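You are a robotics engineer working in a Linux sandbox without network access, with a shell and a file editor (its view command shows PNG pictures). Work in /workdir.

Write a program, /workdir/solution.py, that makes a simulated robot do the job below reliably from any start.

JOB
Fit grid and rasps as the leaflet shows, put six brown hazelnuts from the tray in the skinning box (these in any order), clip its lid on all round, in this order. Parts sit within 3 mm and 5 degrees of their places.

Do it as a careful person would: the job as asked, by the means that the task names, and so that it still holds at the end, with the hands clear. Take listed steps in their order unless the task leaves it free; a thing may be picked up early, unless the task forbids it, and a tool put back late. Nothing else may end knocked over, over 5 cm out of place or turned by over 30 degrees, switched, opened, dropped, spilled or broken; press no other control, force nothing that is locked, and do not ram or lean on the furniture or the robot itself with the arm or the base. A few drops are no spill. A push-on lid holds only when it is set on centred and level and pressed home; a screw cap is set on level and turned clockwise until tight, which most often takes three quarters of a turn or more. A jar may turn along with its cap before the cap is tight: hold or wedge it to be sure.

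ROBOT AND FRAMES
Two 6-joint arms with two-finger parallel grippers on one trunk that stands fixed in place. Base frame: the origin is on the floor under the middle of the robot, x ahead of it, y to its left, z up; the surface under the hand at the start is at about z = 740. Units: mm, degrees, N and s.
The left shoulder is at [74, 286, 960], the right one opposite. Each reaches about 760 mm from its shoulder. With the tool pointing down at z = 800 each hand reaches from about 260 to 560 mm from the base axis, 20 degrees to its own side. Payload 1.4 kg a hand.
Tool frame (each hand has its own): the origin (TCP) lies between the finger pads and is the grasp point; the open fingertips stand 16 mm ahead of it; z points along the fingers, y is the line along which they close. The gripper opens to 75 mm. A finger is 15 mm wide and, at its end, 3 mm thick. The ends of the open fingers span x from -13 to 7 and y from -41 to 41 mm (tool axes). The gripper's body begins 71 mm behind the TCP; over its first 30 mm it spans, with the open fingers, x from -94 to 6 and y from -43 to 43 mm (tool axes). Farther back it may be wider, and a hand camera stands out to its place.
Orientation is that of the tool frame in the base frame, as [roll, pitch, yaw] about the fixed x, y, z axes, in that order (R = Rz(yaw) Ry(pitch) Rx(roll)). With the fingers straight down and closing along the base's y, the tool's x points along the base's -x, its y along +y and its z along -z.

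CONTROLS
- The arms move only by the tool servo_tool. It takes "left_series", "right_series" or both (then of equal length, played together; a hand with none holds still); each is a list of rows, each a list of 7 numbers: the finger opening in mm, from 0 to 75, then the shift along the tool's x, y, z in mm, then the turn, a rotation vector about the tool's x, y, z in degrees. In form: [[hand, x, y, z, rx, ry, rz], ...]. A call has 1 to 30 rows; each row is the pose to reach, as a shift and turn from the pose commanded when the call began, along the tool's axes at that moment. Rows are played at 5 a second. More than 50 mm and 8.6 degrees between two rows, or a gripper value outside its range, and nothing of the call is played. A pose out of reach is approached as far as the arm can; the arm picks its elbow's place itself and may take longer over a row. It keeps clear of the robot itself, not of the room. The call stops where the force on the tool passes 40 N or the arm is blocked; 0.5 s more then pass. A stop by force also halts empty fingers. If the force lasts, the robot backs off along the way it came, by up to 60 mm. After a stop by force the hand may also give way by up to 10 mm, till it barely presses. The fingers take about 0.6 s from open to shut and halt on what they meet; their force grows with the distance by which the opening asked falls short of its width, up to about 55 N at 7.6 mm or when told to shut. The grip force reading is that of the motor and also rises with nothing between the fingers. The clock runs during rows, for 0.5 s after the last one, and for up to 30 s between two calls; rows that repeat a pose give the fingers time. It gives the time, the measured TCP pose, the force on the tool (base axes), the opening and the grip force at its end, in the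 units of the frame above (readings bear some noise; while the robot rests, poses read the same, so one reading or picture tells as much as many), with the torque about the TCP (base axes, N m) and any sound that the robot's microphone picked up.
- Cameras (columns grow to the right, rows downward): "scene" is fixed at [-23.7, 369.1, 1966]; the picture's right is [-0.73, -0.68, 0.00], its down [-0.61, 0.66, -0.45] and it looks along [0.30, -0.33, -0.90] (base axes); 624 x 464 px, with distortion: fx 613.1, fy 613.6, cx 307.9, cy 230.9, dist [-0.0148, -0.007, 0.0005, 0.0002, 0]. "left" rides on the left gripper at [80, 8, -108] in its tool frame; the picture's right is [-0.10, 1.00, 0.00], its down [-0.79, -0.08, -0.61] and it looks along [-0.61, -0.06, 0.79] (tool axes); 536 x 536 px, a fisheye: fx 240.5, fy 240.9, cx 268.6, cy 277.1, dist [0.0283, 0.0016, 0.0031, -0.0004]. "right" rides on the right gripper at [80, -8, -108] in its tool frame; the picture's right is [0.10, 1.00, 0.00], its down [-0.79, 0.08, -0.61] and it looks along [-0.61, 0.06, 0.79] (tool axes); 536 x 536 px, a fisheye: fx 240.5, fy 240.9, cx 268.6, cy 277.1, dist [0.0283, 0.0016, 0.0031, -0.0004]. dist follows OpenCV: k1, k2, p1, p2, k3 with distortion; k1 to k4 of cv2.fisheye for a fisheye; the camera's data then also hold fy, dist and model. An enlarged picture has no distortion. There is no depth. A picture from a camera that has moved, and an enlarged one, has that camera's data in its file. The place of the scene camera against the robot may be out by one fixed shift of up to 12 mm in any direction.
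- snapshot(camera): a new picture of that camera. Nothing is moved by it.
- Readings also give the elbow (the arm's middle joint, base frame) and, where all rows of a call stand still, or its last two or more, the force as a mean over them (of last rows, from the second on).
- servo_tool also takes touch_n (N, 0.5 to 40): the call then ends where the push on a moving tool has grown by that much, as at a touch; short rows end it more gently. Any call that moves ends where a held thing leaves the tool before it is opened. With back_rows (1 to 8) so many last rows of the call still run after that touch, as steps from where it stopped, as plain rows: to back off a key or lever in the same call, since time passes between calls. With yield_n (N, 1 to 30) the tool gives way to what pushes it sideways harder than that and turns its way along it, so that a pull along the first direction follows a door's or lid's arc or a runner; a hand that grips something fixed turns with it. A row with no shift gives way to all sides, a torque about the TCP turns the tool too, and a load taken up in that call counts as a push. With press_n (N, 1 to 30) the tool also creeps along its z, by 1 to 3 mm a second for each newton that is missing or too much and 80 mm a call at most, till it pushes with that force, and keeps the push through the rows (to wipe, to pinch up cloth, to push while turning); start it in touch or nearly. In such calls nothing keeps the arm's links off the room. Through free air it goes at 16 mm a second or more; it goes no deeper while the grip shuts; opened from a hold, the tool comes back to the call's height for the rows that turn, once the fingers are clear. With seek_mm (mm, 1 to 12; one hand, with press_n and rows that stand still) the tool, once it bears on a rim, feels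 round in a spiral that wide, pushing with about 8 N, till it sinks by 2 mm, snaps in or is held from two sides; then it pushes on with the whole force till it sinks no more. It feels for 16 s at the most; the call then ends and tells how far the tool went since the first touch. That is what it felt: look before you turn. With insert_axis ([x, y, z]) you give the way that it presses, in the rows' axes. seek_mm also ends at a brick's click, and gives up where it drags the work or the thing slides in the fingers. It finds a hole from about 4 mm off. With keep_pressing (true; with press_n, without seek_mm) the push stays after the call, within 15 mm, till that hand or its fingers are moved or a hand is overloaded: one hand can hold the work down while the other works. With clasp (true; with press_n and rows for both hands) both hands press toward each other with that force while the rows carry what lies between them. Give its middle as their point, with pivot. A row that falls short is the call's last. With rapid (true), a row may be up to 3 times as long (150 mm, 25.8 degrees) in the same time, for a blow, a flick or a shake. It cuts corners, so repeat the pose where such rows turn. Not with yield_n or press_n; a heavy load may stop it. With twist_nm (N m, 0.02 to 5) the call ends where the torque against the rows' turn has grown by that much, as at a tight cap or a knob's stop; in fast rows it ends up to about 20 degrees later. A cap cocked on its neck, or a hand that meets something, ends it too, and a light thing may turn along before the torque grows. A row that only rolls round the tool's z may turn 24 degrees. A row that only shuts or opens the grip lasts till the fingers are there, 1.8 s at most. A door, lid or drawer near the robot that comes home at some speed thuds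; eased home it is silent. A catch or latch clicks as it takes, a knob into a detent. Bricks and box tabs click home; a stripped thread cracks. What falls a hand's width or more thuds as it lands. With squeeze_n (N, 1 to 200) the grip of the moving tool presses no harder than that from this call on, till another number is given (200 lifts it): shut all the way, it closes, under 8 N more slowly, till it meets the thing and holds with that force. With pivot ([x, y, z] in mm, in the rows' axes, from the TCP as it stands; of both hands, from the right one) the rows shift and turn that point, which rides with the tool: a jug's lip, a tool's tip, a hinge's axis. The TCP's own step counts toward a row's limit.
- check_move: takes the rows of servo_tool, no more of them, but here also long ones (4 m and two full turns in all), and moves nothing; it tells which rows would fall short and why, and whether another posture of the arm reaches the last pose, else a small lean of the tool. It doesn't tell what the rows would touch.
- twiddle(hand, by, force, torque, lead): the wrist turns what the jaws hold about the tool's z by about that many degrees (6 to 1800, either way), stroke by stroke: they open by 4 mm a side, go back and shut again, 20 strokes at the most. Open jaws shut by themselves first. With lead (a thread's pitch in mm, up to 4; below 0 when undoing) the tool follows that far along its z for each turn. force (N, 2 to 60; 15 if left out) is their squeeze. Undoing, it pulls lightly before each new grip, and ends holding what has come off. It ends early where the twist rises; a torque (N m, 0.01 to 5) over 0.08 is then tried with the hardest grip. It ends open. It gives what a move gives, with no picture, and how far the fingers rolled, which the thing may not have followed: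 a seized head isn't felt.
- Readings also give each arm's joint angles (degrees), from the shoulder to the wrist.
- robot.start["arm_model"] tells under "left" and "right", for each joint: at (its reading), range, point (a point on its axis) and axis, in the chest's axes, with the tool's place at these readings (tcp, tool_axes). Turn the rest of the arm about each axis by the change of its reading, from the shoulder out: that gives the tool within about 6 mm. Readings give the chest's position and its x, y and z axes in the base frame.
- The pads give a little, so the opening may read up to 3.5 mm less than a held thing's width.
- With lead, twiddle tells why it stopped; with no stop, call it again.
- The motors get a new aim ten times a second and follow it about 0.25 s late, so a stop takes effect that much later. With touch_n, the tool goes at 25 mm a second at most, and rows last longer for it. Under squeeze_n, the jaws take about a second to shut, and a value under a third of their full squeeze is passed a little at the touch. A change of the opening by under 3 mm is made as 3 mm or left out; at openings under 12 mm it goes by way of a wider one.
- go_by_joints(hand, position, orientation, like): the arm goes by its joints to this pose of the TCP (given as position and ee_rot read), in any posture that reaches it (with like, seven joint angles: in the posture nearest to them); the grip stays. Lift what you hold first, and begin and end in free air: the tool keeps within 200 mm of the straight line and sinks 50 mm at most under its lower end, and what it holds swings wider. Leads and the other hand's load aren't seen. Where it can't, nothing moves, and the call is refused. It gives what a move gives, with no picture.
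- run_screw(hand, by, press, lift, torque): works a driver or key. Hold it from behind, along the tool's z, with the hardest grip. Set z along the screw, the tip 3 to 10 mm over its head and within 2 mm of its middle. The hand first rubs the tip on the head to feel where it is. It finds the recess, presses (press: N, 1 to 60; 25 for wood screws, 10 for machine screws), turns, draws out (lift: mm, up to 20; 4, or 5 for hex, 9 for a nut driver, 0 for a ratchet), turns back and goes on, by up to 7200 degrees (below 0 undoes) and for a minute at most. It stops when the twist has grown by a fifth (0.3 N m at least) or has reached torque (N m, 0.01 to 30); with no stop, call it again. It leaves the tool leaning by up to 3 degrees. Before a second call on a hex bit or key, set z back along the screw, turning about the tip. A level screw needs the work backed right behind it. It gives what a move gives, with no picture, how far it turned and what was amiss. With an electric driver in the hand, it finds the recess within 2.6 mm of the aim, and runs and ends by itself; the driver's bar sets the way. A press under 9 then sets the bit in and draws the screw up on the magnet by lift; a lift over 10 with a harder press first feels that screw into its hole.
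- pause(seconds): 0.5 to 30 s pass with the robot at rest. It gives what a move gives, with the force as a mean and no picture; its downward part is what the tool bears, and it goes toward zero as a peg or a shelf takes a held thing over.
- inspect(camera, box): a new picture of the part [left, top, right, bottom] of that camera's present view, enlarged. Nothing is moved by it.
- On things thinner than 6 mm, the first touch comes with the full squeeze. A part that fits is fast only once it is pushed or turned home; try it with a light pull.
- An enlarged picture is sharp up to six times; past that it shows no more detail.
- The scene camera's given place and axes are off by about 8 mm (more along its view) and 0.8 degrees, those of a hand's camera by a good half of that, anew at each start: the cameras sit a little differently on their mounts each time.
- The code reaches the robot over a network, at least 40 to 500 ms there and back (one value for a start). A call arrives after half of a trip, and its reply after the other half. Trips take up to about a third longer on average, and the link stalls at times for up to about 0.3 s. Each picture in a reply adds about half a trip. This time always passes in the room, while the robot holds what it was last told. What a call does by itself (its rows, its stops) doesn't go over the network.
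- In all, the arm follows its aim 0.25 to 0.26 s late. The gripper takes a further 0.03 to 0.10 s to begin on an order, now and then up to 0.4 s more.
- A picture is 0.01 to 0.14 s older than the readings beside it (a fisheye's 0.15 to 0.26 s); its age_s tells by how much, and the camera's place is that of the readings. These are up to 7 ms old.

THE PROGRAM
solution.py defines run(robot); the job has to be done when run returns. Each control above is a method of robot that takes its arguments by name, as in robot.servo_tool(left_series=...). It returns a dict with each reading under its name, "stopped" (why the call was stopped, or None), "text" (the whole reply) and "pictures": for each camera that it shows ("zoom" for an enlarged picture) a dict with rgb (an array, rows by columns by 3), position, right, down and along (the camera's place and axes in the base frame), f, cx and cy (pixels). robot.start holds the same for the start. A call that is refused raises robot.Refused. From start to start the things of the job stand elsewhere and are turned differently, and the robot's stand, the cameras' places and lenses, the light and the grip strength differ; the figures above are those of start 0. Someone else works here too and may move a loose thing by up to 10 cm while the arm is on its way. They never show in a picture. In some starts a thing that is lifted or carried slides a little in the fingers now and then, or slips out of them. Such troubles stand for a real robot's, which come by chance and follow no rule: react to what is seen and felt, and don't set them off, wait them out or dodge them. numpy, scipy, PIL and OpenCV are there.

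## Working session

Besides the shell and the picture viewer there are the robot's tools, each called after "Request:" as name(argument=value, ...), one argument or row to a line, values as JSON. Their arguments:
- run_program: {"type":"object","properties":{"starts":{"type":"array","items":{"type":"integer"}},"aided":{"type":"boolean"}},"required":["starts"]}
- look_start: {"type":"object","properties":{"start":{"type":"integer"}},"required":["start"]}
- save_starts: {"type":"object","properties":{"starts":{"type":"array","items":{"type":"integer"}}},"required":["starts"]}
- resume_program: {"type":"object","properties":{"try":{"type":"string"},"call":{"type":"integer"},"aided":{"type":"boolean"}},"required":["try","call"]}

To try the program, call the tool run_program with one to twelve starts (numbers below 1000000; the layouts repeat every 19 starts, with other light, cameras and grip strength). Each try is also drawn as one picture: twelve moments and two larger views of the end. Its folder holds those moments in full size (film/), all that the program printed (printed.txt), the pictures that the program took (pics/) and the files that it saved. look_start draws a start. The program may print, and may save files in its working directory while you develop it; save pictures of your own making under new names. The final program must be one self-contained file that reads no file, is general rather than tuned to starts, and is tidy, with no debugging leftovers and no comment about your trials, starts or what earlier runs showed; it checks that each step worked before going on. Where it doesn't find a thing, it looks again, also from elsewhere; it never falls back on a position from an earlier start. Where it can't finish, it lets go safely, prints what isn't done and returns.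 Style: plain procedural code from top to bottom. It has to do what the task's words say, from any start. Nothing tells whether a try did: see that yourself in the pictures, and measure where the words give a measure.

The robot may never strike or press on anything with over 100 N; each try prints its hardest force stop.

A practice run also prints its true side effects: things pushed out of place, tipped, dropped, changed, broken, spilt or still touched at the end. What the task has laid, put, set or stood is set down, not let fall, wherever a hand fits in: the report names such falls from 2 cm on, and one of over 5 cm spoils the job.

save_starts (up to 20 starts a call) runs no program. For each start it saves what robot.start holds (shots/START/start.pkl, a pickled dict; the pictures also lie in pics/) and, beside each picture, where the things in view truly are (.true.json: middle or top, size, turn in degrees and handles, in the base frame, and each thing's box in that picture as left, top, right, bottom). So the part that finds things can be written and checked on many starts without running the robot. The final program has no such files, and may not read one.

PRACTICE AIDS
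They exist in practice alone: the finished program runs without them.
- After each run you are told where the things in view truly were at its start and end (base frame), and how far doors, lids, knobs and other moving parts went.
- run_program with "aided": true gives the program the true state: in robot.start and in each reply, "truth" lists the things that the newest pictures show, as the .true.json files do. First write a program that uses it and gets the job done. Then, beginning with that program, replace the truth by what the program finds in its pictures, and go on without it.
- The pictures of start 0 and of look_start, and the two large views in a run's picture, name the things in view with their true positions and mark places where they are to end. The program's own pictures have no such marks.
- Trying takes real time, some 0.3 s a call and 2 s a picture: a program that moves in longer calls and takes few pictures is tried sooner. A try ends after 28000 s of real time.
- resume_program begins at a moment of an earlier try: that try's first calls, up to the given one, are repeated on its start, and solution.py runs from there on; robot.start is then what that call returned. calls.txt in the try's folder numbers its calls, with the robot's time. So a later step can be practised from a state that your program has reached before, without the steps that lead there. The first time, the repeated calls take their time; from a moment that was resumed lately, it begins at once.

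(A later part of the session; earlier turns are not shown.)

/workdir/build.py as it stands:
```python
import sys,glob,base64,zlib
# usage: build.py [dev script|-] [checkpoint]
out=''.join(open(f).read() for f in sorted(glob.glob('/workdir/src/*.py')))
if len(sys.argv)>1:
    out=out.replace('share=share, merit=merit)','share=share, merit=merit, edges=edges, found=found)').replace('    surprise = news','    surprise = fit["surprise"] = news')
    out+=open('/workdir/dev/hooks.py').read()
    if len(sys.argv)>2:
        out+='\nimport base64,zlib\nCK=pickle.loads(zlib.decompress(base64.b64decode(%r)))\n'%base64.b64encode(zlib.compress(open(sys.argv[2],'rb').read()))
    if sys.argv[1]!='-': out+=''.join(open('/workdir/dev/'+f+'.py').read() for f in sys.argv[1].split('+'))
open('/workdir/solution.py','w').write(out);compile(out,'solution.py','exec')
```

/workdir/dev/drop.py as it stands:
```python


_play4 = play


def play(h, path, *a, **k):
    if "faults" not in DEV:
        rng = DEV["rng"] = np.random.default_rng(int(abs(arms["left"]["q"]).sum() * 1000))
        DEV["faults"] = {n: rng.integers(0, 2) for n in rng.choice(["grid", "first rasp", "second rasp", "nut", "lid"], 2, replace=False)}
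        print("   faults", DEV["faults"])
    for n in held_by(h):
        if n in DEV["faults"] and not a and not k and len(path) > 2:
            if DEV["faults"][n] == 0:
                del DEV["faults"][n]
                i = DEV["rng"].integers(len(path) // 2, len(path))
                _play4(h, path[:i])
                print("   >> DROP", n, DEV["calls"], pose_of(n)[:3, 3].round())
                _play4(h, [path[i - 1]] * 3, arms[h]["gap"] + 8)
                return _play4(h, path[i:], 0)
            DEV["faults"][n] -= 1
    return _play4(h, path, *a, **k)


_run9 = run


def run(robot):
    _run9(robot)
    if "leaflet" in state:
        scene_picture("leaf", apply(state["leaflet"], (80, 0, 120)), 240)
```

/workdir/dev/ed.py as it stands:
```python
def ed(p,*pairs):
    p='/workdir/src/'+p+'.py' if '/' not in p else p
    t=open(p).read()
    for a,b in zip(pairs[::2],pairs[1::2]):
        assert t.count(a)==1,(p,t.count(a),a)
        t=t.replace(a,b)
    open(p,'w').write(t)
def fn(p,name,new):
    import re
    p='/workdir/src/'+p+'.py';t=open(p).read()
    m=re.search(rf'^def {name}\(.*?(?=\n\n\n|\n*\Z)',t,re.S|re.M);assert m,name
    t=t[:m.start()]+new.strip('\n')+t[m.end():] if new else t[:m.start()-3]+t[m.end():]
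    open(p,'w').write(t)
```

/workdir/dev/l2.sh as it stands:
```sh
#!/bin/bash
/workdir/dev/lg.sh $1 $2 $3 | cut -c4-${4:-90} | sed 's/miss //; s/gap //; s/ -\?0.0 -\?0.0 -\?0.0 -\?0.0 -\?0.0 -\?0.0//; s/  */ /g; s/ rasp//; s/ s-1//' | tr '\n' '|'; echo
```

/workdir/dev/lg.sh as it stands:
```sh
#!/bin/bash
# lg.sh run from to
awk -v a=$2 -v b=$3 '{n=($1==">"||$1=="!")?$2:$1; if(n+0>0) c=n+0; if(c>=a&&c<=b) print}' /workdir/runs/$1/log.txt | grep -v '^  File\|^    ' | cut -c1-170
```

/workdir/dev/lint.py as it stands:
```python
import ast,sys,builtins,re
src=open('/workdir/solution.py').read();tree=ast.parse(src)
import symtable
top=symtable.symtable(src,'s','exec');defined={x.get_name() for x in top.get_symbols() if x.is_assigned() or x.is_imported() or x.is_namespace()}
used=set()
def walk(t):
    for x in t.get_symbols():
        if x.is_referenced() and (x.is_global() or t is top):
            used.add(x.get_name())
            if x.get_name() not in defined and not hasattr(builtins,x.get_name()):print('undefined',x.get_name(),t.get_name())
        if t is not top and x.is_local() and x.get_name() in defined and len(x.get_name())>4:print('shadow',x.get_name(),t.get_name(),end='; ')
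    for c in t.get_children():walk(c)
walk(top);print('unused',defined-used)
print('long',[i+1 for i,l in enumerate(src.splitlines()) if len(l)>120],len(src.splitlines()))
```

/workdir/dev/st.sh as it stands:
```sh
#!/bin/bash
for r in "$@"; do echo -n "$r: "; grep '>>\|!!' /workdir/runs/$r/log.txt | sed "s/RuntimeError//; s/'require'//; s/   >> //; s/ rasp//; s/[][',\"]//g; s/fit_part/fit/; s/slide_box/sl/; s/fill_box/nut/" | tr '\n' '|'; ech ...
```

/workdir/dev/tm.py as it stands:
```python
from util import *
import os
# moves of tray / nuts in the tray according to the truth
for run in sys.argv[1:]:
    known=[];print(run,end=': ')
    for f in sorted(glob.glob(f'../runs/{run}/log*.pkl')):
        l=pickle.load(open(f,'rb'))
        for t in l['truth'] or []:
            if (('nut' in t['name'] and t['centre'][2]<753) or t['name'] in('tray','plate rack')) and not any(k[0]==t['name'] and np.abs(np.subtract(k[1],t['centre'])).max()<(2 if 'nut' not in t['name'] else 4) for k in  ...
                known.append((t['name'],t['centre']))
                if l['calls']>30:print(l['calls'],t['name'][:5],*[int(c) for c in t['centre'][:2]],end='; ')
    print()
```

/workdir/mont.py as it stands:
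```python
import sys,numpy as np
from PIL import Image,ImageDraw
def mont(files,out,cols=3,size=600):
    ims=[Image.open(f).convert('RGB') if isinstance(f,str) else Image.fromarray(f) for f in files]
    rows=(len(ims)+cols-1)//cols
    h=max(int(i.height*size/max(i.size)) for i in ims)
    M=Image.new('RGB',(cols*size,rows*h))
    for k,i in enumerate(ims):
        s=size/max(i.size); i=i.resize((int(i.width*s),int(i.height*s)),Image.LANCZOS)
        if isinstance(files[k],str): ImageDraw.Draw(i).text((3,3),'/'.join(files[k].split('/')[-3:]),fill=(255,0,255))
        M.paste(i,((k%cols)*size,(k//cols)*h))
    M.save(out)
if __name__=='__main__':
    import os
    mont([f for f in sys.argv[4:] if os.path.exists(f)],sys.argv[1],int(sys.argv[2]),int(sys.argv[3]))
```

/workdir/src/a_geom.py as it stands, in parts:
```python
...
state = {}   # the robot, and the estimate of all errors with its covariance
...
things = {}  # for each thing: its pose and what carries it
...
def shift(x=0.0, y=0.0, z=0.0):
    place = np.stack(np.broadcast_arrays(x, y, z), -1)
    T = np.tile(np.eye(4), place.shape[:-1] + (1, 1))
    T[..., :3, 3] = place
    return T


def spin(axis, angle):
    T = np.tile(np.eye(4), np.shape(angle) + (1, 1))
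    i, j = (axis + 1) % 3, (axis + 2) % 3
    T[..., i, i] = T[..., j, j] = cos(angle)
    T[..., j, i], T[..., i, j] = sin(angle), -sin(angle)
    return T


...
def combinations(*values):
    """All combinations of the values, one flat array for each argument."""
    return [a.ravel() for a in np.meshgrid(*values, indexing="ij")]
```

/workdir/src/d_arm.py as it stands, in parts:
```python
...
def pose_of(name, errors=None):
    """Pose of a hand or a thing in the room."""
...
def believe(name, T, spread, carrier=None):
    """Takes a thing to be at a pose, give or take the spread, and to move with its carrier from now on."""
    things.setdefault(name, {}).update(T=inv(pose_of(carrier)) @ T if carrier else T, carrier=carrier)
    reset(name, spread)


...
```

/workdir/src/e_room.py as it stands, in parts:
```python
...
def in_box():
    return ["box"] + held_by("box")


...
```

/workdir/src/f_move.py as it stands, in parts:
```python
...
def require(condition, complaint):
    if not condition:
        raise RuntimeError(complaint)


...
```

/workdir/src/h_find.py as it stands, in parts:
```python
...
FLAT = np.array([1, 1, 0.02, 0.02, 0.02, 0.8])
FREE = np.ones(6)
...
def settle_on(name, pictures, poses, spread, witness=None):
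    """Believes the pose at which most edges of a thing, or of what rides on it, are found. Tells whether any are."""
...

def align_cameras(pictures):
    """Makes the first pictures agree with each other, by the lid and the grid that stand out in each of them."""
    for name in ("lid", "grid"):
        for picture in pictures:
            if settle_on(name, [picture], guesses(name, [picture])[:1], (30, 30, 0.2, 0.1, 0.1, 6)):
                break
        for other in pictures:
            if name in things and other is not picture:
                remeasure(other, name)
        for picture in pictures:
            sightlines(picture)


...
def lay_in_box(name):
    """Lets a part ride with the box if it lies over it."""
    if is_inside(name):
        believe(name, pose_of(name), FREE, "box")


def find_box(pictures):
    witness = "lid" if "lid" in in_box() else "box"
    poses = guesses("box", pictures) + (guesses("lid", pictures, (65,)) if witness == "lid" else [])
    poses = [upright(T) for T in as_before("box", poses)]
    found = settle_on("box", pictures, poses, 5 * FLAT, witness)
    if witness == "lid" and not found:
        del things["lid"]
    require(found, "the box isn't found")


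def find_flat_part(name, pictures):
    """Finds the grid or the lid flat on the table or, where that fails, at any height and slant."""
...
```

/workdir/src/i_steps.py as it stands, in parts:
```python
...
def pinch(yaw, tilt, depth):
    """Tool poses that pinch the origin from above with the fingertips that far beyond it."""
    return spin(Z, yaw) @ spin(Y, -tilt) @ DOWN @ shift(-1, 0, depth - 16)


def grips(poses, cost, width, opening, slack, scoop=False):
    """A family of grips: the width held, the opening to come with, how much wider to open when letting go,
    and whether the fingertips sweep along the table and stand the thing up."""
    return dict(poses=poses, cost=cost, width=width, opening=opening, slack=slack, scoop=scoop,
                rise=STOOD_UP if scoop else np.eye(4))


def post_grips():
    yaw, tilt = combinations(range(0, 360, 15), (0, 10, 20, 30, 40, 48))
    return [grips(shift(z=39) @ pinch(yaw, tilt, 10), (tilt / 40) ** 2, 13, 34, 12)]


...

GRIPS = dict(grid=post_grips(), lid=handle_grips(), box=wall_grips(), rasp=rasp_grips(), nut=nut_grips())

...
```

```bash
cd /workdir; sed -i 's/{n: rng.integers(0, 2) for n in/{n: 1 for n in/' dev/drop.py && python3 build.py && python3 dev/lint.py && python3 build.py u+drop && rm -rf runs/022_* runs/023_* runs/024_*
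```

```text
unused {'run'}
long [] 2095
```

Request:
run_program(
  starts=[1,5,7,9,14,15,17],
  aided=true,
)

```text
start 1: the program ran to its end; ended at 832 s after 324 calls; force stops 0; side effects: none; picture: runs/034_start1/film.png
truly, at the start (base frame, mm): skinning box middle [485.0, 71.0, 775.0], turned -88.0 degrees; grid middle [296.0, 96.0, 764.0], turned -172.0 degrees; rasp plate middle [482.0, -102.0, 776.0], turned -90.0 degrees; rasp plate middle [482.0, -162.0, 776.0], turned -90.0 degrees; brown hazelnut middle [306.0, -121.0, 749.0], turned -59.0 degrees; skinning box inside top [485.0, 71.0, 755.0], turned -88.0 degrees; brown hazelnut middle [280.0, -182.0, 749.0], turned 20.0 degrees; brown hazelnut middle [309.0, -160.0, 749.0], turned 132.0 degrees; brown hazelnut middle [337.0, -179.0, 749.0], turned 155.0 degrees; brown hazelnut middle [339.0, -141.0, 749.0], turned -96.0 degrees; brown hazelnut middle [274.0, -99.0, 749.0], turned 128.0 degrees; skinning box lid middle [389.0, 319.0, 757.0], turned 118.0 degrees; tray middle [305.0, -142.0, 748.0], turned -85.0 degrees; burnt hazelnut middle [272.0, -141.0, 749.0], turned -177.0 degrees; burnt hazelnut middle [333.0, -99.0, 749.0], turned -112.0 degrees; skinning box back clip middle [325.0, 284.0, 746.0], turned to 0.0 degrees (shut 0.0, open 90.0)
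truly, at the end (base frame, mm): skinning box middle [485.0, 71.0, 775.0], turned -88.0 degrees; grid middle [467.0, 59.0, 793.0], turned -88.0 degrees; rasp plate middle [482.0, -102.0, 776.0], turned -90.0 degrees; rasp plate middle [482.0, -162.0, 776.0], turned -90.0 degrees; brown hazelnut middle [306.0, -121.0, 749.0], turned -59.0 degrees; skinning box inside top [485.0, 71.0, 755.0], turned -88.0 degrees; brown hazelnut middle [280.0, -182.0, 749.0], turned 20.0 degrees; brown hazelnut middle [309.0, -160.0, 749.0], turned 132.0 degrees; brown hazelnut middle [337.0, -179.0, 749.0], turned 155.0 degrees; brown hazelnut middle [339.0, -141.0, 749.0], turned -96.0 degrees; brown hazelnut middle [274.0, -99.0, 749.0], turned 128.0 degrees; skinning box lid middle [389.0, 319.0, 757.0], turned 118.0 degrees; skinning box right clip middle [340.0, 410.0, 746.0], turned to 0.0 degrees (shut 0.0, open 90.0); skinning box back clip middle [325.0, 284.0, 746.0], turned to 0.0 degrees (shut 0.0, open 90.0); skinning box front clip middle [454.0, 354.0, 746.0], turned to 0.0 degrees (shut 0.0, open 90.0); skinning box left clip middle [439.0, 229.0, 746.0], turned to 0.0 degrees (shut 0.0, open 90.0)
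truly, parts that move: skinning box back clip turns from 0 (shut) to 90 (open) degrees: 0 at the start, 0 to 0 on the way, 0 at the end; skinning box left clip turns from 0 (shut) to 90 (open) degrees: 0 at the start, 0 to 0 on the way, 0 at the end; skinning box front clip turns from 0 (shut) to 90 (open) degrees: 0 at the start, 0 to 0 on the way, 0 at the end; skinning box right clip turns from 0 (shut) to 90 (open) degrees: 0 at the start, 0 to 0 on the way, 0 at the end
Setback: the grid has slipped out
Setback: no hand can get at the grid
Setback: no hand can get at the grid
Setback: no hand can get at the grid
Setback: no hand can get at the grid
Setback: no hand can get at the grid
Setback: no hand can get at the grid
Not done: fit the grid
Not done: fit the first rasp
Not done: fit the second rasp
Not done: put the nuts in
Not done: press the lid on
Not done: close the clips

start 5: the program ran to its end; ended at 738 s after 305 calls; force stops 0; side effects: none; picture: runs/034_start5/film.png
truly, at the start (base frame, mm): skinning box middle [609.0, -21.0, 775.0], turned -94.0 degrees; grid middle [442.0, 63.0, 764.0], turned -143.0 degrees; rasp plate middle [649.0, -188.0, 768.0], turned 93.0 degrees; rasp plate middle [650.0, -285.0, 776.0], turned -86.0 degrees; brown hazelnut middle [433.0, -265.0, 749.0], turned -141.0 degrees; skinning box inside top [609.0, -21.0, 755.0], turned -94.0 degrees; brown hazelnut middle [454.0, -232.0, 749.0], turned 32.0 degrees; brown hazelnut middle [474.0, -200.0, 749.0], turned -5.0 degrees; brown hazelnut middle [515.0, -258.0, 749.0], turned 111.0 degrees; brown hazelnut middle [511.0, -201.0, 749.0], turned -114.0 degrees; brown hazelnut middle [493.0, -230.0, 749.0], turned -138.0 degrees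; skinning box lid middle [525.0, 284.0, 757.0], turned -156.0 degrees; burnt hazelnut middle [432.0, -206.0, 749.0], turned -21.0 degrees; burnt hazelnut middle [475.0, -267.0, 749.0], turned -86.0 degrees; tray middle [475.0, -234.0, 748.0], turned 5.0 degrees; skinning box front clip middle [495.0, 351.0, 746.0], turned to 0.0 degrees (shut 0.0, open 90.0)
truly, at the end (base frame, mm): skinning box middle [609.0, -21.0, 775.0], turned -94.0 degrees; grid middle [590.0, -24.0, 794.0], turned -94.0 degrees; rasp plate middle [649.0, -188.0, 768.0], turned 93.0 degrees; rasp plate middle [650.0, -285.0, 776.0], turned -86.0 degrees; brown hazelnut middle [433.0, -265.0, 749.0], turned -141.0 degrees; skinning box inside top [609.0, -21.0, 755.0], turned -94.0 degrees; brown hazelnut middle [454.0, -232.0, 749.0], turned 32.0 degrees; brown hazelnut middle [474.0, -200.0, 749.0], turned -5.0 degrees; brown hazelnut middle [515.0, -258.0, 749.0], turned 111.0 degrees; brown hazelnut middle [511.0, -201.0, 749.0], turned -114.0 degrees; brown hazelnut middle [493.0, -230.0, 749.0], turned -138.0 degrees; skinning box lid middle [525.0, 284.0, 757.0], turned -156.0 degrees; skinning box front clip middle [495.0, 351.0, 746.0], turned to 0.0 degrees (shut 0.0, open 90.0); skinning box right clip middle [431.0, 242.0, 746.0], turned to 0.0 degrees (shut 0.0, open 90.0); burnt hazelnut middle [475.0, -267.0, 749.0], turned -86.0 degrees; burnt hazelnut middle [432.0, -206.0, 749.0], turned -21.0 degrees
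truly, parts that move: skinning box front clip turns from 0 (shut) to 90 (open) degrees: 0 at the start, 0 to 0 on the way, 0 at the end; skinning box right clip turns from 0 (shut) to 90 (open) degrees: 0 at the start, 0 to 0 on the way, 0 at the end; skinning box back clip turns from 0 (shut) to 90 (open) degrees: 0 at the start, 0 to 0 on the way, 0 at the end; skinning box left clip turns from 0 (shut) to 90 (open) degrees: 0 at the start, 0 to 0 on the way, 0 at the end
Setback: the grid isn't where it was
Setback: the grid has slipped out
Setback: no hand can get at the grid
Setback: no hand can get at the grid
Setback: no hand can get at the grid
Setback: no hand can get at the grid
Setback: no hand can get at the grid
Not done: fit the grid
Not done: fit the first rasp
Not done: fit the second rasp
Not done: put the nuts in
Not done: press the lid on
Not done: close the clips

start 7: the program ran to its end; ended at 997 s after 497 calls; force stops 0; side effects: none; picture: runs/034_start7/film.png
truly, at the start (base frame, mm): skinning box middle [435.0, -76.0, 775.0], turned -1.0 degrees; grid middle [334.0, 91.0, 764.0], turned -24.0 degrees; rasp plate middle [281.0, -78.0, 768.0], turned -14.0 degrees; rasp plate middle [487.0, -275.0, 776.0], turned -113.0 degrees; brown hazelnut middle [339.0, -291.0, 749.0], turned 154.0 degrees; skinning box inside top [435.0, -76.0, 755.0], turned -1.0 degrees; brown hazelnut middle [277.0, -211.0, 749.0], turned 127.0 degrees; brown hazelnut middle [309.0, -233.0, 749.0], turned -60.0 degrees; brown hazelnut middle [282.0, -293.0, 749.0], turned 19.0 degrees; brown hazelnut middle [341.0, -254.0, 749.0], turned -97.0 degrees; brown hazelnut middle [311.0, -273.0, 749.0], turned 131.0 degrees; skinning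 box lid middle [382.0, 259.0, 757.0], turned -14.0 degrees; burnt hazelnut middle [274.0, -253.0, 749.0], turned -178.0 degrees; tray middle [307.0, -254.0, 748.0], turned -86.0 degrees; burnt hazelnut middle [337.0, -212.0, 749.0], turned -113.0 degrees; plate rack middle [498.0, -249.0, 759.0], turned -113.0 degrees
truly, at the end (base frame, mm): skinning box middle [437.0, -82.0, 775.0], turned -3.0 degrees; grid middle [436.0, -82.0, 768.0], turned -4.0 degrees; rasp plate middle [496.0, -85.0, 772.0], turned -3.0 degrees; rasp plate middle [377.0, -80.0, 772.0], turned 177.0 degrees; brown hazelnut middle [478.0, -45.0, 762.0], turned -46.0 degrees; skinning box inside top [437.0, -82.0, 755.0], turned -3.0 degrees; brown hazelnut middle [415.0, -72.0, 762.0], turned -20.0 degrees; brown hazelnut middle [420.0, -50.0, 762.0], turned 128.0 degrees; skinning box lid middle [437.0, -82.0, 822.0], turned -3.0 degrees; burnt hazelnut middle [274.0, -253.0, 749.0], turned -178.0 degrees; tray middle [307.0, -254.0, 748.0], turned -86.0 degrees; burnt hazelnut middle [337.0, -212.0, 749.0], turned -113.0 degrees; plate rack middle [498.0, -249.0, 759.0], turned -113.0 degrees; skinning box front clip middle [434.0, -144.0, 800.0], turned to 90.0 degrees (shut 0.0, open 90.0); skinning box left clip middle [344.0, -78.0, 800.0], turned to 90.0 degrees (shut 0.0, open 90.0)
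truly, parts that move: skinning box front clip turns from 0 (shut) to 90 (open) degrees: 0 at the start, 0 to 90 on the way, 90 at the end; skinning box left clip turns from 0 (shut) to 90 (open) degrees: 0 at the start, 0 to 90 on the way, 90 at the end; skinning box back clip turns from 0 (shut) to 90 (open) degrees: 0 at the start, 0 to 90 on the way, 90 at the end; skinning box right clip turns from 0 (shut) to 90 (open) degrees: 0 at the start, 0 to 90 on the way, 90 at the end
Setback: the first rasp has slipped out
Setback: the nut has slipped out

start 9: the program ran to its end; ended at 1382 s after 579 calls; force stops 0; side effects: none; picture: runs/034_start9/film.png
truly, at the start (base frame, mm): skinning box middle [506.0, -85.0, 775.0], turned -79.0 degrees; grid middle [343.0, -80.0, 764.0], turned -86.0 degrees; rasp plate middle [515.0, -249.0, 776.0], turned -86.0 degrees; rasp plate middle [520.0, -309.0, 776.0], turned -86.0 degrees; brown hazelnut middle [384.0, -346.0, 749.0], turned 149.0 degrees; skinning box inside top [506.0, -85.0, 755.0], turned -79.0 degrees; brown hazelnut middle [390.0, -309.0, 749.0], turned -103.0 degrees; brown hazelnut middle [361.0, -285.0, 749.0], turned -65.0 degrees; brown hazelnut middle [358.0, -325.0, 749.0], turned 125.0 degrees; brown hazelnut middle [328.0, -343.0, 749.0], turned 14.0 degrees; brown hazelnut middle [331.0, -260.0, 749.0], turned 122.0 degrees; skinning box lid middle [409.0, 149.0, 757.0], turned 71.0 degrees; skinning box left clip middle [375.0, 51.0, 746.0], turned to 0.0 degrees (shut 0.0, open 90.0); burnt hazelnut middle [324.0, -302.0, 749.0], turned 176.0 degrees; skinning box back clip middle [340.0, 173.0, 746.0], turned to 0.0 degrees (shut 0.0, open 90.0); tray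 middle [356.0, -306.0, 748.0], turned -92.0 degrees
truly, at the end (base frame, mm): skinning box middle [374.0, -94.0, 775.0], turned -77.0 degrees; grid middle [374.0, -95.0, 768.0], turned -77.0 degrees; rasp plate middle [388.0, -153.0, 772.0], turned -77.0 degrees; rasp plate middle [361.0, -36.0, 772.0], turned 103.0 degrees; brown hazelnut middle [358.0, -141.0, 762.0], turned 0.0 degrees; skinning box inside top [374.0, -94.0, 755.0], turned -77.0 degrees; brown hazelnut middle [335.0, -117.0, 763.0], turned 117.0 degrees; brown hazelnut middle [341.0, -133.0, 762.0], turned 109.0 degrees; brown hazelnut middle [330.0, -99.0, 762.0], turned 109.0 degrees; brown hazelnut middle [357.0, -159.0, 762.0], turned -2.0 degrees; skinning box lid middle [363.0, -21.0, 827.0], turned 87.0 degrees; burnt hazelnut middle [324.0, -302.0, 749.0], turned 176.0 degrees; tray middle [356.0, -306.0, 748.0], turned -92.0 degrees; burnt hazelnut middle [390.0, -267.0, 749.0], turned -118.0 degrees; plate rack middle [518.0, -281.0, 759.0], turned -86.0 degrees; skinning box left clip middle [357.0, -124.0, 816.0], turned to 0.1 degrees (shut 0.0, open 90.0)
truly, parts that move: skinning box left clip turns from 0 (shut) to 90 (open) degrees: 0 at the start, 0 to 0.1 on the way, 0.1 at the end; skinning box back clip turns from 0 (shut) to 90 (open) degrees: 0 at the start, 0 to 0.5 on the way, 0.5 at the end; skinning box right clip turns from 0 (shut) to 90 (open) degrees: 0 at the start, 0 to 0.4 on the way, 0.4 at the end; skinning box front clip turns from 0 (shut) to 90 (open) degrees: 0 at the start, 0 to 0.5 on the way, 0.5 at the end
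Setback: the right camera doesn't find the things from close by
Setback: the box isn't where it was
Setback: the arm was stopped on its way
Setback: the nut has slipped out
Setback: the lid has slipped out
Setback: the grid isn't found
Setback: the grid isn't found
Setback: the grid isn't found
Setback: the grid isn't found
Setback: the grid isn't found
Setback: the grid isn't found
Not done: fit the grid
Not done: press the lid on
Not done: close the clips
Not done: slide the box back

start 14: the program ran to its end; ended at 1063 s after 478 calls; force stops 0; side effects: none; picture: runs/034_start14/film.png
truly, at the start (base frame, mm): skinning box middle [487.0, 126.0, 775.0], turned -98.0 degrees; grid middle [326.0, 177.0, 764.0], turned -165.0 degrees; rasp plate middle [536.0, -44.0, 776.0], turned -89.0 degrees; rasp plate middle [526.0, -172.0, 768.0], turned 74.0 degrees; brown hazelnut middle [380.0, -125.0, 749.0], turned 151.0 degrees; skinning box inside top [487.0, 126.0, 755.0], turned -98.0 degrees; brown hazelnut middle [354.0, -64.0, 749.0], turned -63.0 degrees; brown hazelnut middle [323.0, -123.0, 749.0], turned 16.0 degrees; brown hazelnut middle [323.0, -41.0, 749.0], turned 124.0 degrees; brown hazelnut middle [384.0, -87.0, 749.0], turned -100.0 degrees; brown hazelnut middle [353.0, -104.0, 749.0], turned 127.0 degrees; skinning box lid middle [456.0, 370.0, 757.0], turned 158.0 degrees; burnt hazelnut middle [318.0, -82.0, 749.0], turned 179.0 degrees; tray middle [350.0, -85.0, 748.0], turned -90.0 degrees; burnt hazelnut middle [382.0, -45.0, 749.0], turned -116.0 degrees; plate rack middle [537.0, -76.0, 759.0], turned -89.0 degrees
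truly, at the end (base frame, mm): skinning box middle [459.0, 131.0, 775.0], turned -97.0 degrees; grid middle [459.0, 131.0, 768.0], turned 84.0 degrees; rasp plate middle [453.0, 71.0, 772.0], turned -97.0 degrees; rasp plate middle [467.0, 190.0, 772.0], turned 83.0 degrees; brown hazelnut middle [492.0, 141.0, 762.0], turned -128.0 degrees; skinning box inside top [459.0, 131.0, 755.0], turned -97.0 degrees; brown hazelnut middle [474.0, 111.0, 762.0], turned -129.0 degrees; brown hazelnut middle [489.0, 119.0, 764.0], turned -158.0 degrees; brown hazelnut middle [503.0, 130.0, 762.0], turned 83.0 degrees; brown hazelnut middle [459.0, 70.0, 764.0], turned 180.0 degrees; brown hazelnut middle [465.0, 144.0, 762.0], turned 178.0 degrees; skinning box lid middle [459.0, 131.0, 822.0], turned 83.0 degrees; skinning box right clip middle [470.0, 223.0, 800.0], turned to 90.0 degrees (shut 0.0, open 90.0); skinning box back clip middle [397.0, 139.0, 800.0], turned to 90.0 degrees (shut 0.0, open 90.0)
truly, parts that move: skinning box back clip turns from 0 (shut) to 90 (open) degrees: 0 at the start, 0 to 90 on the way, 90 at the end; skinning box right clip turns from 0 (shut) to 90 (open) degrees: 0 at the start, 0 to 90 on the way, 90 at the end; skinning box left clip turns from 0 (shut) to 90 (open) degrees: 0 at the start, 0 to 90 on the way, 90 at the end; skinning box front clip turns from 0 (shut) to 90 (open) degrees: 0 at the start, 0 to 90 on the way, 90 at the end
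Setback: the second rasp isn't where it was
Setback: the lid has slipped out

start 15: the program ran to its end; ended at 1163 s after 576 calls; force stops 0; side effects: none; picture: runs/034_start15/film.png
truly, at the start (base frame, mm): skinning box middle [550.0, 98.0, 775.0], turned -91.0 degrees; grid middle [537.0, 314.0, 764.0], turned 75.0 degrees; rasp plate middle [529.0, -39.0, 776.0], turned -80.0 degrees; rasp plate middle [555.0, -155.0, 768.0], turned -79.0 degrees; brown hazelnut middle [391.0, -81.0, 749.0], turned -94.0 degrees; skinning box inside top [550.0, 98.0, 755.0], turned -91.0 degrees; brown hazelnut middle [362.0, -101.0, 749.0], turned 134.0 degrees; brown hazelnut middle [390.0, -118.0, 749.0], turned 158.0 degrees; brown hazelnut middle [358.0, -61.0, 749.0], turned -56.0 degrees; brown hazelnut middle [324.0, -41.0, 749.0], turned 131.0 degrees; brown hazelnut middle [334.0, -123.0, 749.0], turned 23.0 degrees; skinning box lid middle [348.0, 344.0, 757.0], turned -123.0 degrees; burnt hazelnut middle [324.0, -83.0, 749.0], turned -175.0 degrees; tray middle [357.0, -83.0, 748.0], turned -83.0 degrees; skinning box right clip middle [291.0, 258.0, 746.0], turned to 0.0 degrees (shut 0.0, open 90.0); burnt hazelnut middle [384.0, -39.0, 749.0], turned -110.0 degrees
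truly, at the end (base frame, mm): skinning box middle [542.0, 99.0, 775.0], turned -93.0 degrees; grid middle [542.0, 100.0, 768.0], turned 89.0 degrees; rasp plate middle [546.0, 160.0, 772.0], turned 88.0 degrees; rasp plate middle [539.0, 39.0, 772.0], turned -93.0 degrees; brown hazelnut middle [542.0, 40.0, 763.0], turned -81.0 degrees; skinning box inside top [542.0, 99.0, 755.0], turned -93.0 degrees; brown hazelnut middle [538.0, 75.0, 762.0], turned -168.0 degrees; brown hazelnut middle [560.0, 107.0, 762.0], turned -119.0 degrees; brown hazelnut middle [498.0, 75.0, 762.0], turned -16.0 degrees; brown hazelnut middle [526.0, 89.0, 763.0], turned 26.0 degrees; brown hazelnut middle [584.0, 61.0, 763.0], turned -1.0 degrees; skinning box lid middle [542.0, 99.0, 822.0], turned 87.0 degrees; skinning box right clip middle [547.0, 192.0, 800.0], turned to 90.0 degrees (shut 0.0, open 90.0); burnt hazelnut middle [324.0, -83.0, 749.0], turned -175.0 degrees; tray middle [357.0, -83.0, 748.0], turned -83.0 degrees
truly, parts that move: skinning box right clip turns from 0 (shut) to 90 (open) degrees: 0 at the start, 0 to 90 on the way, 90 at the end; skinning box back clip turns from 0 (shut) to 90 (open) degrees: 0 at the start, 0 to 90 on the way, 90 at the end; skinning box front clip turns from 0 (shut) to 90 (open) degrees: 0 at the start, 0 to 90 on the way, 90 at the end; skinning box left clip turns from 0 (shut) to 90 (open) degrees: 0 at the start, 0 to 90 on the way, 90 at the end
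Setback: the second rasp has slipped out
Setback: the lid has slipped out
Setback: the box isn't where it was

start 17: the program ran to its end; ended at 996 s after 510 calls; force stops 0; side effects: none; picture: runs/034_start17/film.png
truly, at the start (base frame, mm): skinning box middle [525.0, -15.0, 775.0], turned -86.0 degrees; grid middle [376.0, -75.0, 764.0], turned -177.0 degrees; rasp plate middle [583.0, -194.0, 776.0], turned -85.0 degrees; rasp plate middle [584.0, -236.0, 776.0], turned 100.0 degrees; brown hazelnut middle [430.0, -224.0, 749.0], turned -62.0 degrees; skinning box inside top [525.0, -15.0, 755.0], turned -86.0 degrees; brown hazelnut middle [457.0, -284.0, 749.0], turned 152.0 degrees; brown hazelnut middle [400.0, -283.0, 749.0], turned 17.0 degrees; brown hazelnut middle [430.0, -264.0, 749.0], turned 128.0 degrees; brown hazelnut middle [399.0, -201.0, 749.0], turned 125.0 degrees; brown hazelnut middle [461.0, -247.0, 749.0], turned -99.0 degrees; skinning box lid middle [485.0, 242.0, 757.0], turned 113.0 degrees; burnt hazelnut middle [394.0, -243.0, 749.0], turned 180.0 degrees; tray middle [427.0, -245.0, 748.0], turned -89.0 degrees; burnt hazelnut middle [458.0, -204.0, 749.0], turned -115.0 degrees; skinning box back clip middle [417.0, 213.0, 746.0], turned to 0.0 degrees (shut 0.0, open 90.0)
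truly, at the end (base frame, mm): skinning box middle [512.0, -22.0, 775.0], turned -86.0 degrees; grid middle [511.0, -23.0, 768.0], turned 94.0 degrees; rasp plate middle [516.0, -81.0, 772.0], turned -86.0 degrees; rasp plate middle [508.0, 38.0, 772.0], turned 94.0 degrees; brown hazelnut middle [551.0, 32.0, 762.0], turned -111.0 degrees; skinning box inside top [512.0, -22.0, 755.0], turned -86.0 degrees; brown hazelnut middle [544.0, -79.0, 763.0], turned -144.0 degrees; brown hazelnut middle [556.0, -22.0, 763.0], turned -103.0 degrees; brown hazelnut middle [506.0, 8.0, 762.0], turned -150.0 degrees; brown hazelnut middle [481.0, -22.0, 762.0], turned 154.0 degrees; brown hazelnut middle [498.0, -16.0, 762.0], turned 40.0 degrees; skinning box lid middle [512.0, -22.0, 822.0], turned 94.0 degrees; burnt hazelnut middle [395.0, -246.0, 749.0], turned 177.0 degrees; tray middle [427.0, -250.0, 748.0], turned -90.0 degrees; burnt hazelnut middle [465.0, -214.0, 749.0], turned -138.0 degrees
truly, parts that move: skinning box back clip turns from 0 (shut) to 90 (open) degrees: 0 at the start, 0 to 90 on the way, 90 at the end; skinning box left clip turns from 0 (shut) to 90 (open) degrees: 0 at the start, 0 to 90 on the way, 90 at the end; skinning box right clip turns from 0 (shut) to 90 (open) degrees: 0 at the start, 0 to 90 on the way, 90 at the end; skinning box front clip turns from 0 (shut) to 90 (open) degrees: 0 at the start, 0 to 90 on the way, 90 at the end
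Setback: the first rasp isn't where it was
Setback: the second rasp has slipped out
```

```bash
cd /workdir/dev; ./st.sh 034_start9 034_start17 | cut -c1-1300; for r in 1 5; do grep "found" ../runs/034_start$r/log.txt | tail -2 | tr ';' '\n' | grep "grid\|box" | tr '\n' ';'; echo; done; python3 tm.py 034_start17 031_start41; cd ..; rm -f v/*; python3 mont.py v/a.jpg 3 400 runs/034_start{1,5,9}/s*end.jpg
```

```text
034_start9: 6 survey|20 calibrate|   !! 42 (the right camera doesnt find the things from close by) calibrate |46 survey|60 calibrate|82 survey|105 fit grid|105 sl|140 fit first|140 sl|173 fit second|173 sl|   !! 188 (the box isnt where it was) fit lower_into_box look_at_box |191 survey|   !! 208 (the arm was stopped on its way) survey check_box view travel |210 survey|230 fit second|259 nut|DROP nut 269 532. -39. 851.|   !! 273 (the nut has slipped out) nut set_nut_in |278 survey|296 nut|312 nut|328 nut|344 nut|360 nut|376 nut|400 fit_lid|400 sl|DROP lid 427 349. -25. 950.|   !! 429 (the lid has slipped out) fit_lid lower_into_box watch |434 survey|   !! 455 (the grid isnt found) survey find_flat_part |459 survey|   !! 480 (the grid isnt found) survey find_flat_part |484 survey|   !! 501 (the grid isnt found) survey find_flat_part |505 survey|   !! 525 (the grid isnt found) survey find_flat_part |529 survey|   !! 544 (the grid isnt found) survey find_flat_part |549 survey|   !! 570 (the grid isnt found) survey find_flat_part |
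034_start17: 6 survey|20 calibrate|42 survey|65 fit grid|65 sl|101 fit first|101 sl|127 hand_over right first|127 put_down right first|DROP first 129 395. 148. 800.|139 sl|   !! 143 (the first isnt where it was) fit fetch take close_on look_at |148 survey|175 fit first|175 sl|199 hand_over right first|199 put_down right first|207 sl|245 fit second|245 sl|DROP second 254  509. -136.  824.|   !! 256 (the second has slipped out) fit lower_into_box watch |260 survey|281 fit second|281 sl|314 nut|331 nut|347 nut|363 nut|379 nut|396 nut|414 nut|418 fit_lid|418 sl|448 clip_lid|487 put_box_back|487 sl|
 box [488.  67. 740.  -0.  -0. -88.]; grid [450.  54. 779.  40.  41.  85.]; box [488.  67. 740.  -0.  -0. -88.]; grid [451.  54. 778.  40.  41.  85.];
 box [617. -21. 740.   0.  -0.  86.]; grid [565. -38. 793.  -9.  55. -28.]; box [617. -21. 740.  -0.  -0.  86.]; grid [567. -38. 791.  -8.  43. -23.];
034_start17: 263 brown 397 -276; 289 brown 438 -230; 289 brown 457 -289; 289 brown 430 -268; 289 brown 400 -205; 289 brown 468 -254; 289 burnt 465 -214; 289 tray 427 -250; 
031_start41: 176 brown 433 -211; 176 brown 369 -178; 176 brown 389 -156; 176 brown 414 -138; 176 brown 397 -195; 176 burnt 428 -169; 176 tray 396 -173; 197 burnt 381 -220; 
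```

View /workdir/v/a.jpg

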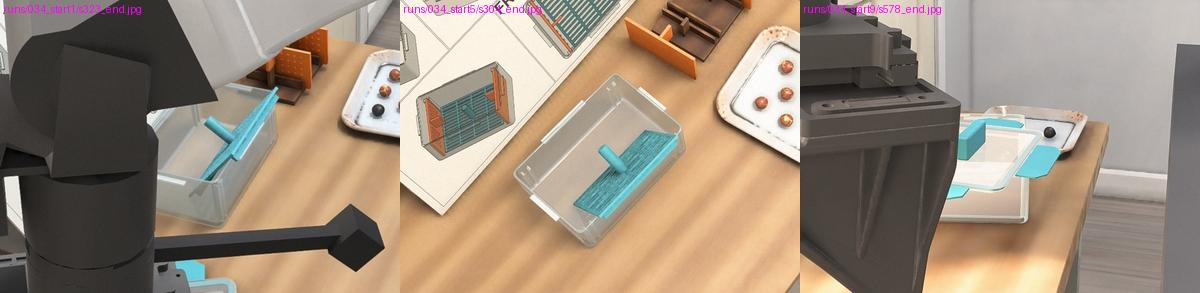

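```bash
cd /workdir/dev; ./l2.sh 034_start9 28 42 60; echo; ./l2.sh 034_start9 186 191 50 | cut -c1-900;  grep "^   ! " ../runs/034_start9/log.txt | cut -c1-220 | head; grep "found" ../runs/034_start9/log.txt | sed -n '3,4p' | cut -c1-400; cd ..; rm -f v/*; python3 mont.py v/a.jpg 3 400 runs/034_start9/o188.jpg $(ls runs/034_start9/o20[3-7].jpg | tail -2)
```

```text
28 l box: NO 0.16/41|30 l grid: ok 1.00/270 s1 -0.5 0.4 0.1 -0.1 0.1 -0.2|35 r grid: ok 1.00/275 s0 0.2 -1.0 1.3 -0.3 0.2 0.1|37 r box: NO 0.12/11|39 r box: NO 0.17/12|41 r grid: ok 1.00/261 s0 -0.2 -0.0 -0.3 -0.1 0.1 -0.0|!! 42 RuntimeError("the right camera doesn't find the thi|back: the right camera doesn't find the things from close|

> 186 r -0.4 -0.7 -2.4 2.9 [-69.2 -0.|187 r second: ok 1.00/64 s3 -0.2 -0.1 -0.4|187 r second: ok 1.00/64 s0 -0.4 -0.2 -1.1|187 r second: ok 1.00/64 s0 -0.5 -0.2 -1.3|187 r second: ok 1.00/64 s0 -0.5 -0.1 -1.5|188 r box: NO 0.57/26 0.0 -0.0 0.0 0.0 -0.0|188 r box: NO 0.57/26 0.0 -0.0 0.0 0.0 -0.0|188 r grid: ok 1.00/52 s1 -0.3 0.5 0.6 0.2 -0.0|!! 188 RuntimeError("the box isn't where it was|back: the box isn't where it was|> 189 l -0.3 0.4 0.2 74.9|> 191 r -0.1 0.3 0.7 2.9 [-69.8 -0.4 |>> 191 survey|
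   ! 208 None left hand out of reach, approached as far as the arm can: row 17 (row 17: the arm would meet the other arm; short by 8.0 mm and 2.0 degrees)
   ! 212 None left hand out of reach, approached as far as the arm can: row 1 (row 1: the arm would meet the other arm; short by 8.0 mm and 1.0 degrees)
   ! 428 None heard: thud
   found lid [ 396.  145.  740.    0.    0. -109.]; grid [331. -85. 740.   0.  -0.  95.]; box [509. -25. 740.  -0.  -0. -77.]; tray [ 345. -312.  740.   -0.    0.  -92.]; rack [ 508. -286.  740.   -0.    0.   95.]; first rasp [ 506. -265.  748.   -1.   -0.   95.]; second rasp [ 510. -326.  749.   -0.    0.   95.]; [ 608. -153.  740.    0.    0.   -2.]
   found lid [ 396.  145.  740.    0.   -0. -109.]; grid [508. -26. 744.  -0.  -0. 103.]; box [508. -26. 740.   0.  -0. -77.]; tray [ 345. -313.  740.   -0.    0.  -92.]; rack [ 509. -288.  740.    0.    0.   94.]; first rasp [523. -94. 744.  -0.  -0. 103.]; second rasp [ 337. -200.  930.   -0.  -26.    0.]; [ 607. -153.  740.    0.    0.   -3.]
```

View /workdir/v/a.jpg

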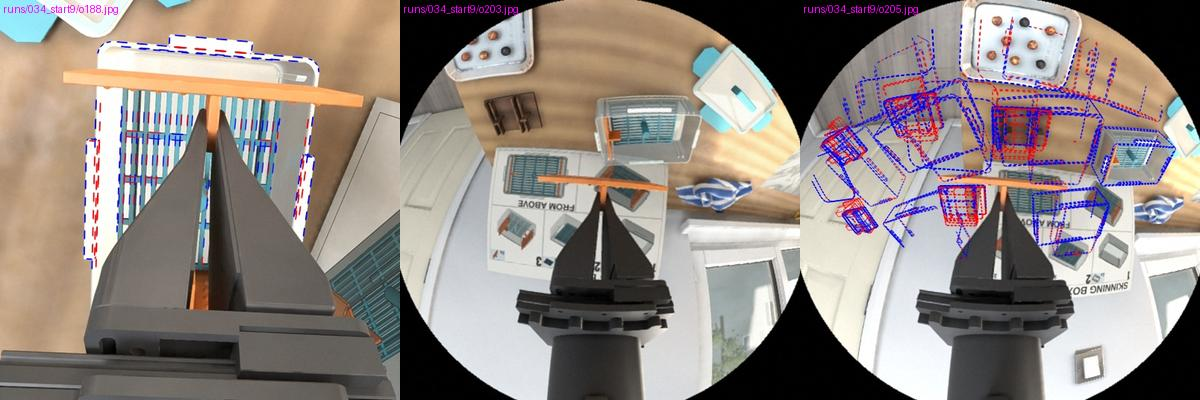

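```bash
cd /workdir/dev; cat > /tmp/e.py <<'EOF'
import sys; sys.path.insert(0,'/workdir/dev')
from ed import *
fn('i_steps','post_grips','''def grid_grips():
    """By the post or, where the grid leans on something after a fall, by an edge."""
    yaw, tilt = combinations(range(0, 360, 15), (0, 10, 20, 30, 40, 48))
    post = grips(shift(z=39) @ pinch(yaw, tilt, 10), (tilt / 40) ** 2, 13, 34, 12)
    side, along, yaw, tilt = combinations(range(4), (-30, 0, 30), (-90, 90), range(-30, 31, 15))
    edges = spin(Z, 90 * side) @ shift(57 - 12.5 * (side % 2), along, 9.5) @ spin(Y, 90) @ pinch(yaw, tilt, 8)
    return [post, grips(edges, 10 + (tilt / 35) ** 2 + abs(along) / 30, 3, 26, 14)]
''')
ed('i_steps','grid=post_grips()','grid=grid_grips()')
ed('h_find','''    found = settle_on("box", pictures, poses, 5 * FLAT, witness)
    if witness == "lid" and not found:
        del things["lid"]
    require(found, "the box isn't found")
''','''    require(settle_on("box", pictures, poses, 5 * FLAT, witness), "the box isn't found")
''','''        align_cameras(pictures)
    find_box''','''        align_cameras(pictures)
    elif "lid" not in things or "lid" in in_box() and not state["snapped"]:  # after a fall it may cover the box
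        find_flat_part("lid", pictures)
    find_box''','''        believe(name, pose_of(name), FREE, "box")


def find_box''','''        believe(name, pose_of(name), 3 * FREE, "box")


def find_box''')
EOF
python3 /tmp/e.py; ls ../runs/034_start1/ck_* ../runs/034_start5/ck_* | tr '\n' ' '; ./st.sh 034_start1 034_start5 | cut -c1-420; ls ../runs/034_start9/log42* ../runs/034_start9/log43*; sed -n '118,150p' hooks.py
```

```text
../runs/034_start1/ck_020.pkl ../runs/034_start1/ck_066.pkl ../runs/034_start1/ck_078.pkl ../runs/034_start1/ck_106.pkl ../runs/034_start1/ck_148.pkl ../runs/034_start1/ck_194.pkl ../runs/034_start1/ck_239.pkl ../runs/034_start1/ck_278.pkl ../runs/034_start1/ck_316.pkl ../runs/034_start5/ck_020.pkl ../runs/034_start5/ck_064.pkl ../runs/034_start5/ck_066.pkl ../runs/034_start5/ck_094.pkl ../runs/034_start5/ck_105.pkl ../runs/034_start5/ck_133.pkl ../runs/034_start5/ck_177.pkl ../runs/034_start5/ck_217.pkl ../runs/034_start5/ck_257.pkl ../runs/034_start5/ck_296.pkl 034_start1: 6 survey|20 calibrate|41 survey|66 fit grid|66 sl|DROP grid 76 473.  57. 866.|   !! 78 (the grid has slipped out) fit lower_into_box watch |83 survey|106 fit grid|106 sl|   !! 106 (no hand can get at the grid) fit fetch take |111 survey|148 fit grid|148 sl|   !! 148 (no hand can get at the grid) fit fetch take |153 survey|194 fit grid|194 sl|   !! 194 (no hand can get at the grid) fit fetch take |199 surv
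034_start5: 6 survey|20 calibrate|41 survey|64 fit grid|64 sl|   !! 66 (the grid isnt where it was) fit fetch take close_on look_at |71 survey|94 fit grid|94 sl|DROP grid 103 567. -11. 876.|   !! 105 (the grid has slipped out) fit lower_into_box watch |110 survey|133 fit grid|133 sl|   !! 133 (no hand can get at the grid) fit fetch take |138 survey|177 fit grid|177 sl|   !! 177 (no hand can get at the grid) fit fetch
../runs/034_start9/log421.pkl
../runs/034_start9/log426.pkl
../runs/034_start9/log436.pkl
../runs/034_start9/log438.pkl
def restore(robot, data):
    DEV["calls"] = data.get("calls", 88)
    begin(robot)
    state.update(data["state"])
    things.update(data["things"])
    for h in SIDE:
        arms[h].update(data["arms"][h])


_play = play
MOVES = []


def play(h, path, *a, **k):
    before = (arms[h]["aim"].copy(), arms[h]["q"].copy())
    r = _play(h, path, *a, **k)
    MOVES.append(dict(h=h, call=DEV["calls"], before=before, path=np.array(path), q=arms[h]["q"], F=arms[h]["force"], M=DEV["reply"][h + "_wrist_torque"], ok=r, gap=arms[h]["gap"]))
    pickle.dump(MOVES, open("moves.pkl", "wb"))
    return r


def brief(*names):
    print("   T", *[f'{t["name"].replace("skinning ", "").replace("box ", "")} {[int(c) for c in t["centre"]] if "now" not in t else ""} {t.get("yaw", "")} {t.get("now", t.get("tilt"))};' for t in DEV.get("last") or [] if any(n in t["name"] for n in names) and "inside" not in t["name"]])


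_follow = follow


def follow(h, poses):
    m = _follow(h, poses)
    print("   >", DEV["calls"], h[0], "miss", *m.round(1), "gap", arms[h]["gap"], *[step_of(inv(pose_of("box")) @ pose_of(n))[:3] for n in held_by(h)])
    return m
```

```bash
cd /workdir; python3 build.py u runs/034_start1/ck_078.pkl
```

```text
(no output)
```

Request:
resume_program(
  try="034_start1",
  call=78,
  aided=true,
)

```text
start 1: the program ran to its end; ended at 962 s after 327 calls; force stops 0; side effects: none; picture: runs/035_start1/film.png
truly, at the start (base frame, mm): skinning box middle [485.0, 71.0, 775.0], turned -88.0 degrees; grid middle [296.0, 96.0, 764.0], turned -172.0 degrees; rasp plate middle [482.0, -102.0, 776.0], turned -90.0 degrees; rasp plate middle [482.0, -162.0, 776.0], turned -90.0 degrees; brown hazelnut middle [306.0, -121.0, 749.0], turned -59.0 degrees; skinning box inside top [485.0, 71.0, 755.0], turned -88.0 degrees; brown hazelnut middle [280.0, -182.0, 749.0], turned 20.0 degrees; brown hazelnut middle [309.0, -160.0, 749.0], turned 132.0 degrees; brown hazelnut middle [337.0, -179.0, 749.0], turned 155.0 degrees; brown hazelnut middle [339.0, -141.0, 749.0], turned -96.0 degrees; brown hazelnut middle [274.0, -99.0, 749.0], turned 128.0 degrees; skinning box lid middle [389.0, 319.0, 757.0], turned 118.0 degrees; tray middle [305.0, -142.0, 748.0], turned -85.0 degrees; burnt hazelnut middle [272.0, -141.0, 749.0], turned -177.0 degrees; burnt hazelnut middle [333.0, -99.0, 749.0], turned -112.0 degrees; skinning box back clip middle [325.0, 284.0, 746.0], turned to 0.0 degrees (shut 0.0, open 90.0)
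truly, at the end (base frame, mm): skinning box middle [485.0, 71.0, 775.0], turned -88.0 degrees; grid middle [468.0, 59.0, 793.0], turned -87.0 degrees; rasp plate middle [482.0, -102.0, 776.0], turned -90.0 degrees; rasp plate middle [482.0, -162.0, 776.0], turned -90.0 degrees; brown hazelnut middle [306.0, -121.0, 749.0], turned -59.0 degrees; skinning box inside top [485.0, 71.0, 755.0], turned -88.0 degrees; brown hazelnut middle [280.0, -182.0, 749.0], turned 20.0 degrees; brown hazelnut middle [309.0, -160.0, 749.0], turned 132.0 degrees; brown hazelnut middle [337.0, -179.0, 749.0], turned 155.0 degrees; brown hazelnut middle [339.0, -141.0, 749.0], turned -96.0 degrees; brown hazelnut middle [274.0, -99.0, 749.0], turned 128.0 degrees; skinning box lid middle [389.0, 319.0, 757.0], turned 118.0 degrees; skinning box right clip middle [340.0, 410.0, 746.0], turned to 0.0 degrees (shut 0.0, open 90.0); skinning box back clip middle [325.0, 284.0, 746.0], turned to 0.0 degrees (shut 0.0, open 90.0); skinning box front clip middle [454.0, 354.0, 746.0], turned to 0.0 degrees (shut 0.0, open 90.0); skinning box left clip middle [439.0, 229.0, 746.0], turned to 0.0 degrees (shut 0.0, open 90.0)
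truly, parts that move: skinning box back clip turns from 0 (shut) to 90 (open) degrees: 0 at the start, 0 to 0 on the way, 0 at the end; skinning box left clip turns from 0 (shut) to 90 (open) degrees: 0 at the start, 0 to 0 on the way, 0 at the end; skinning box front clip turns from 0 (shut) to 90 (open) degrees: 0 at the start, 0 to 0 on the way, 0 at the end; skinning box right clip turns from 0 (shut) to 90 (open) degrees: 0 at the start, 0 to 0 on the way, 0 at the end
Setback: the grid was missed
Setback: the grid isn't where it was
Setback: the grid isn't where it was
Setback: the grid isn't where it was
Setback: the grid isn't where it was
Setback: the grid isn't where it was
Setback: the grid isn't where it was
Not done: fit the grid
Not done: fit the first rasp
Not done: fit the second rasp
Not done: put the nuts in
Not done: press the lid on
Not done: close the clips
```

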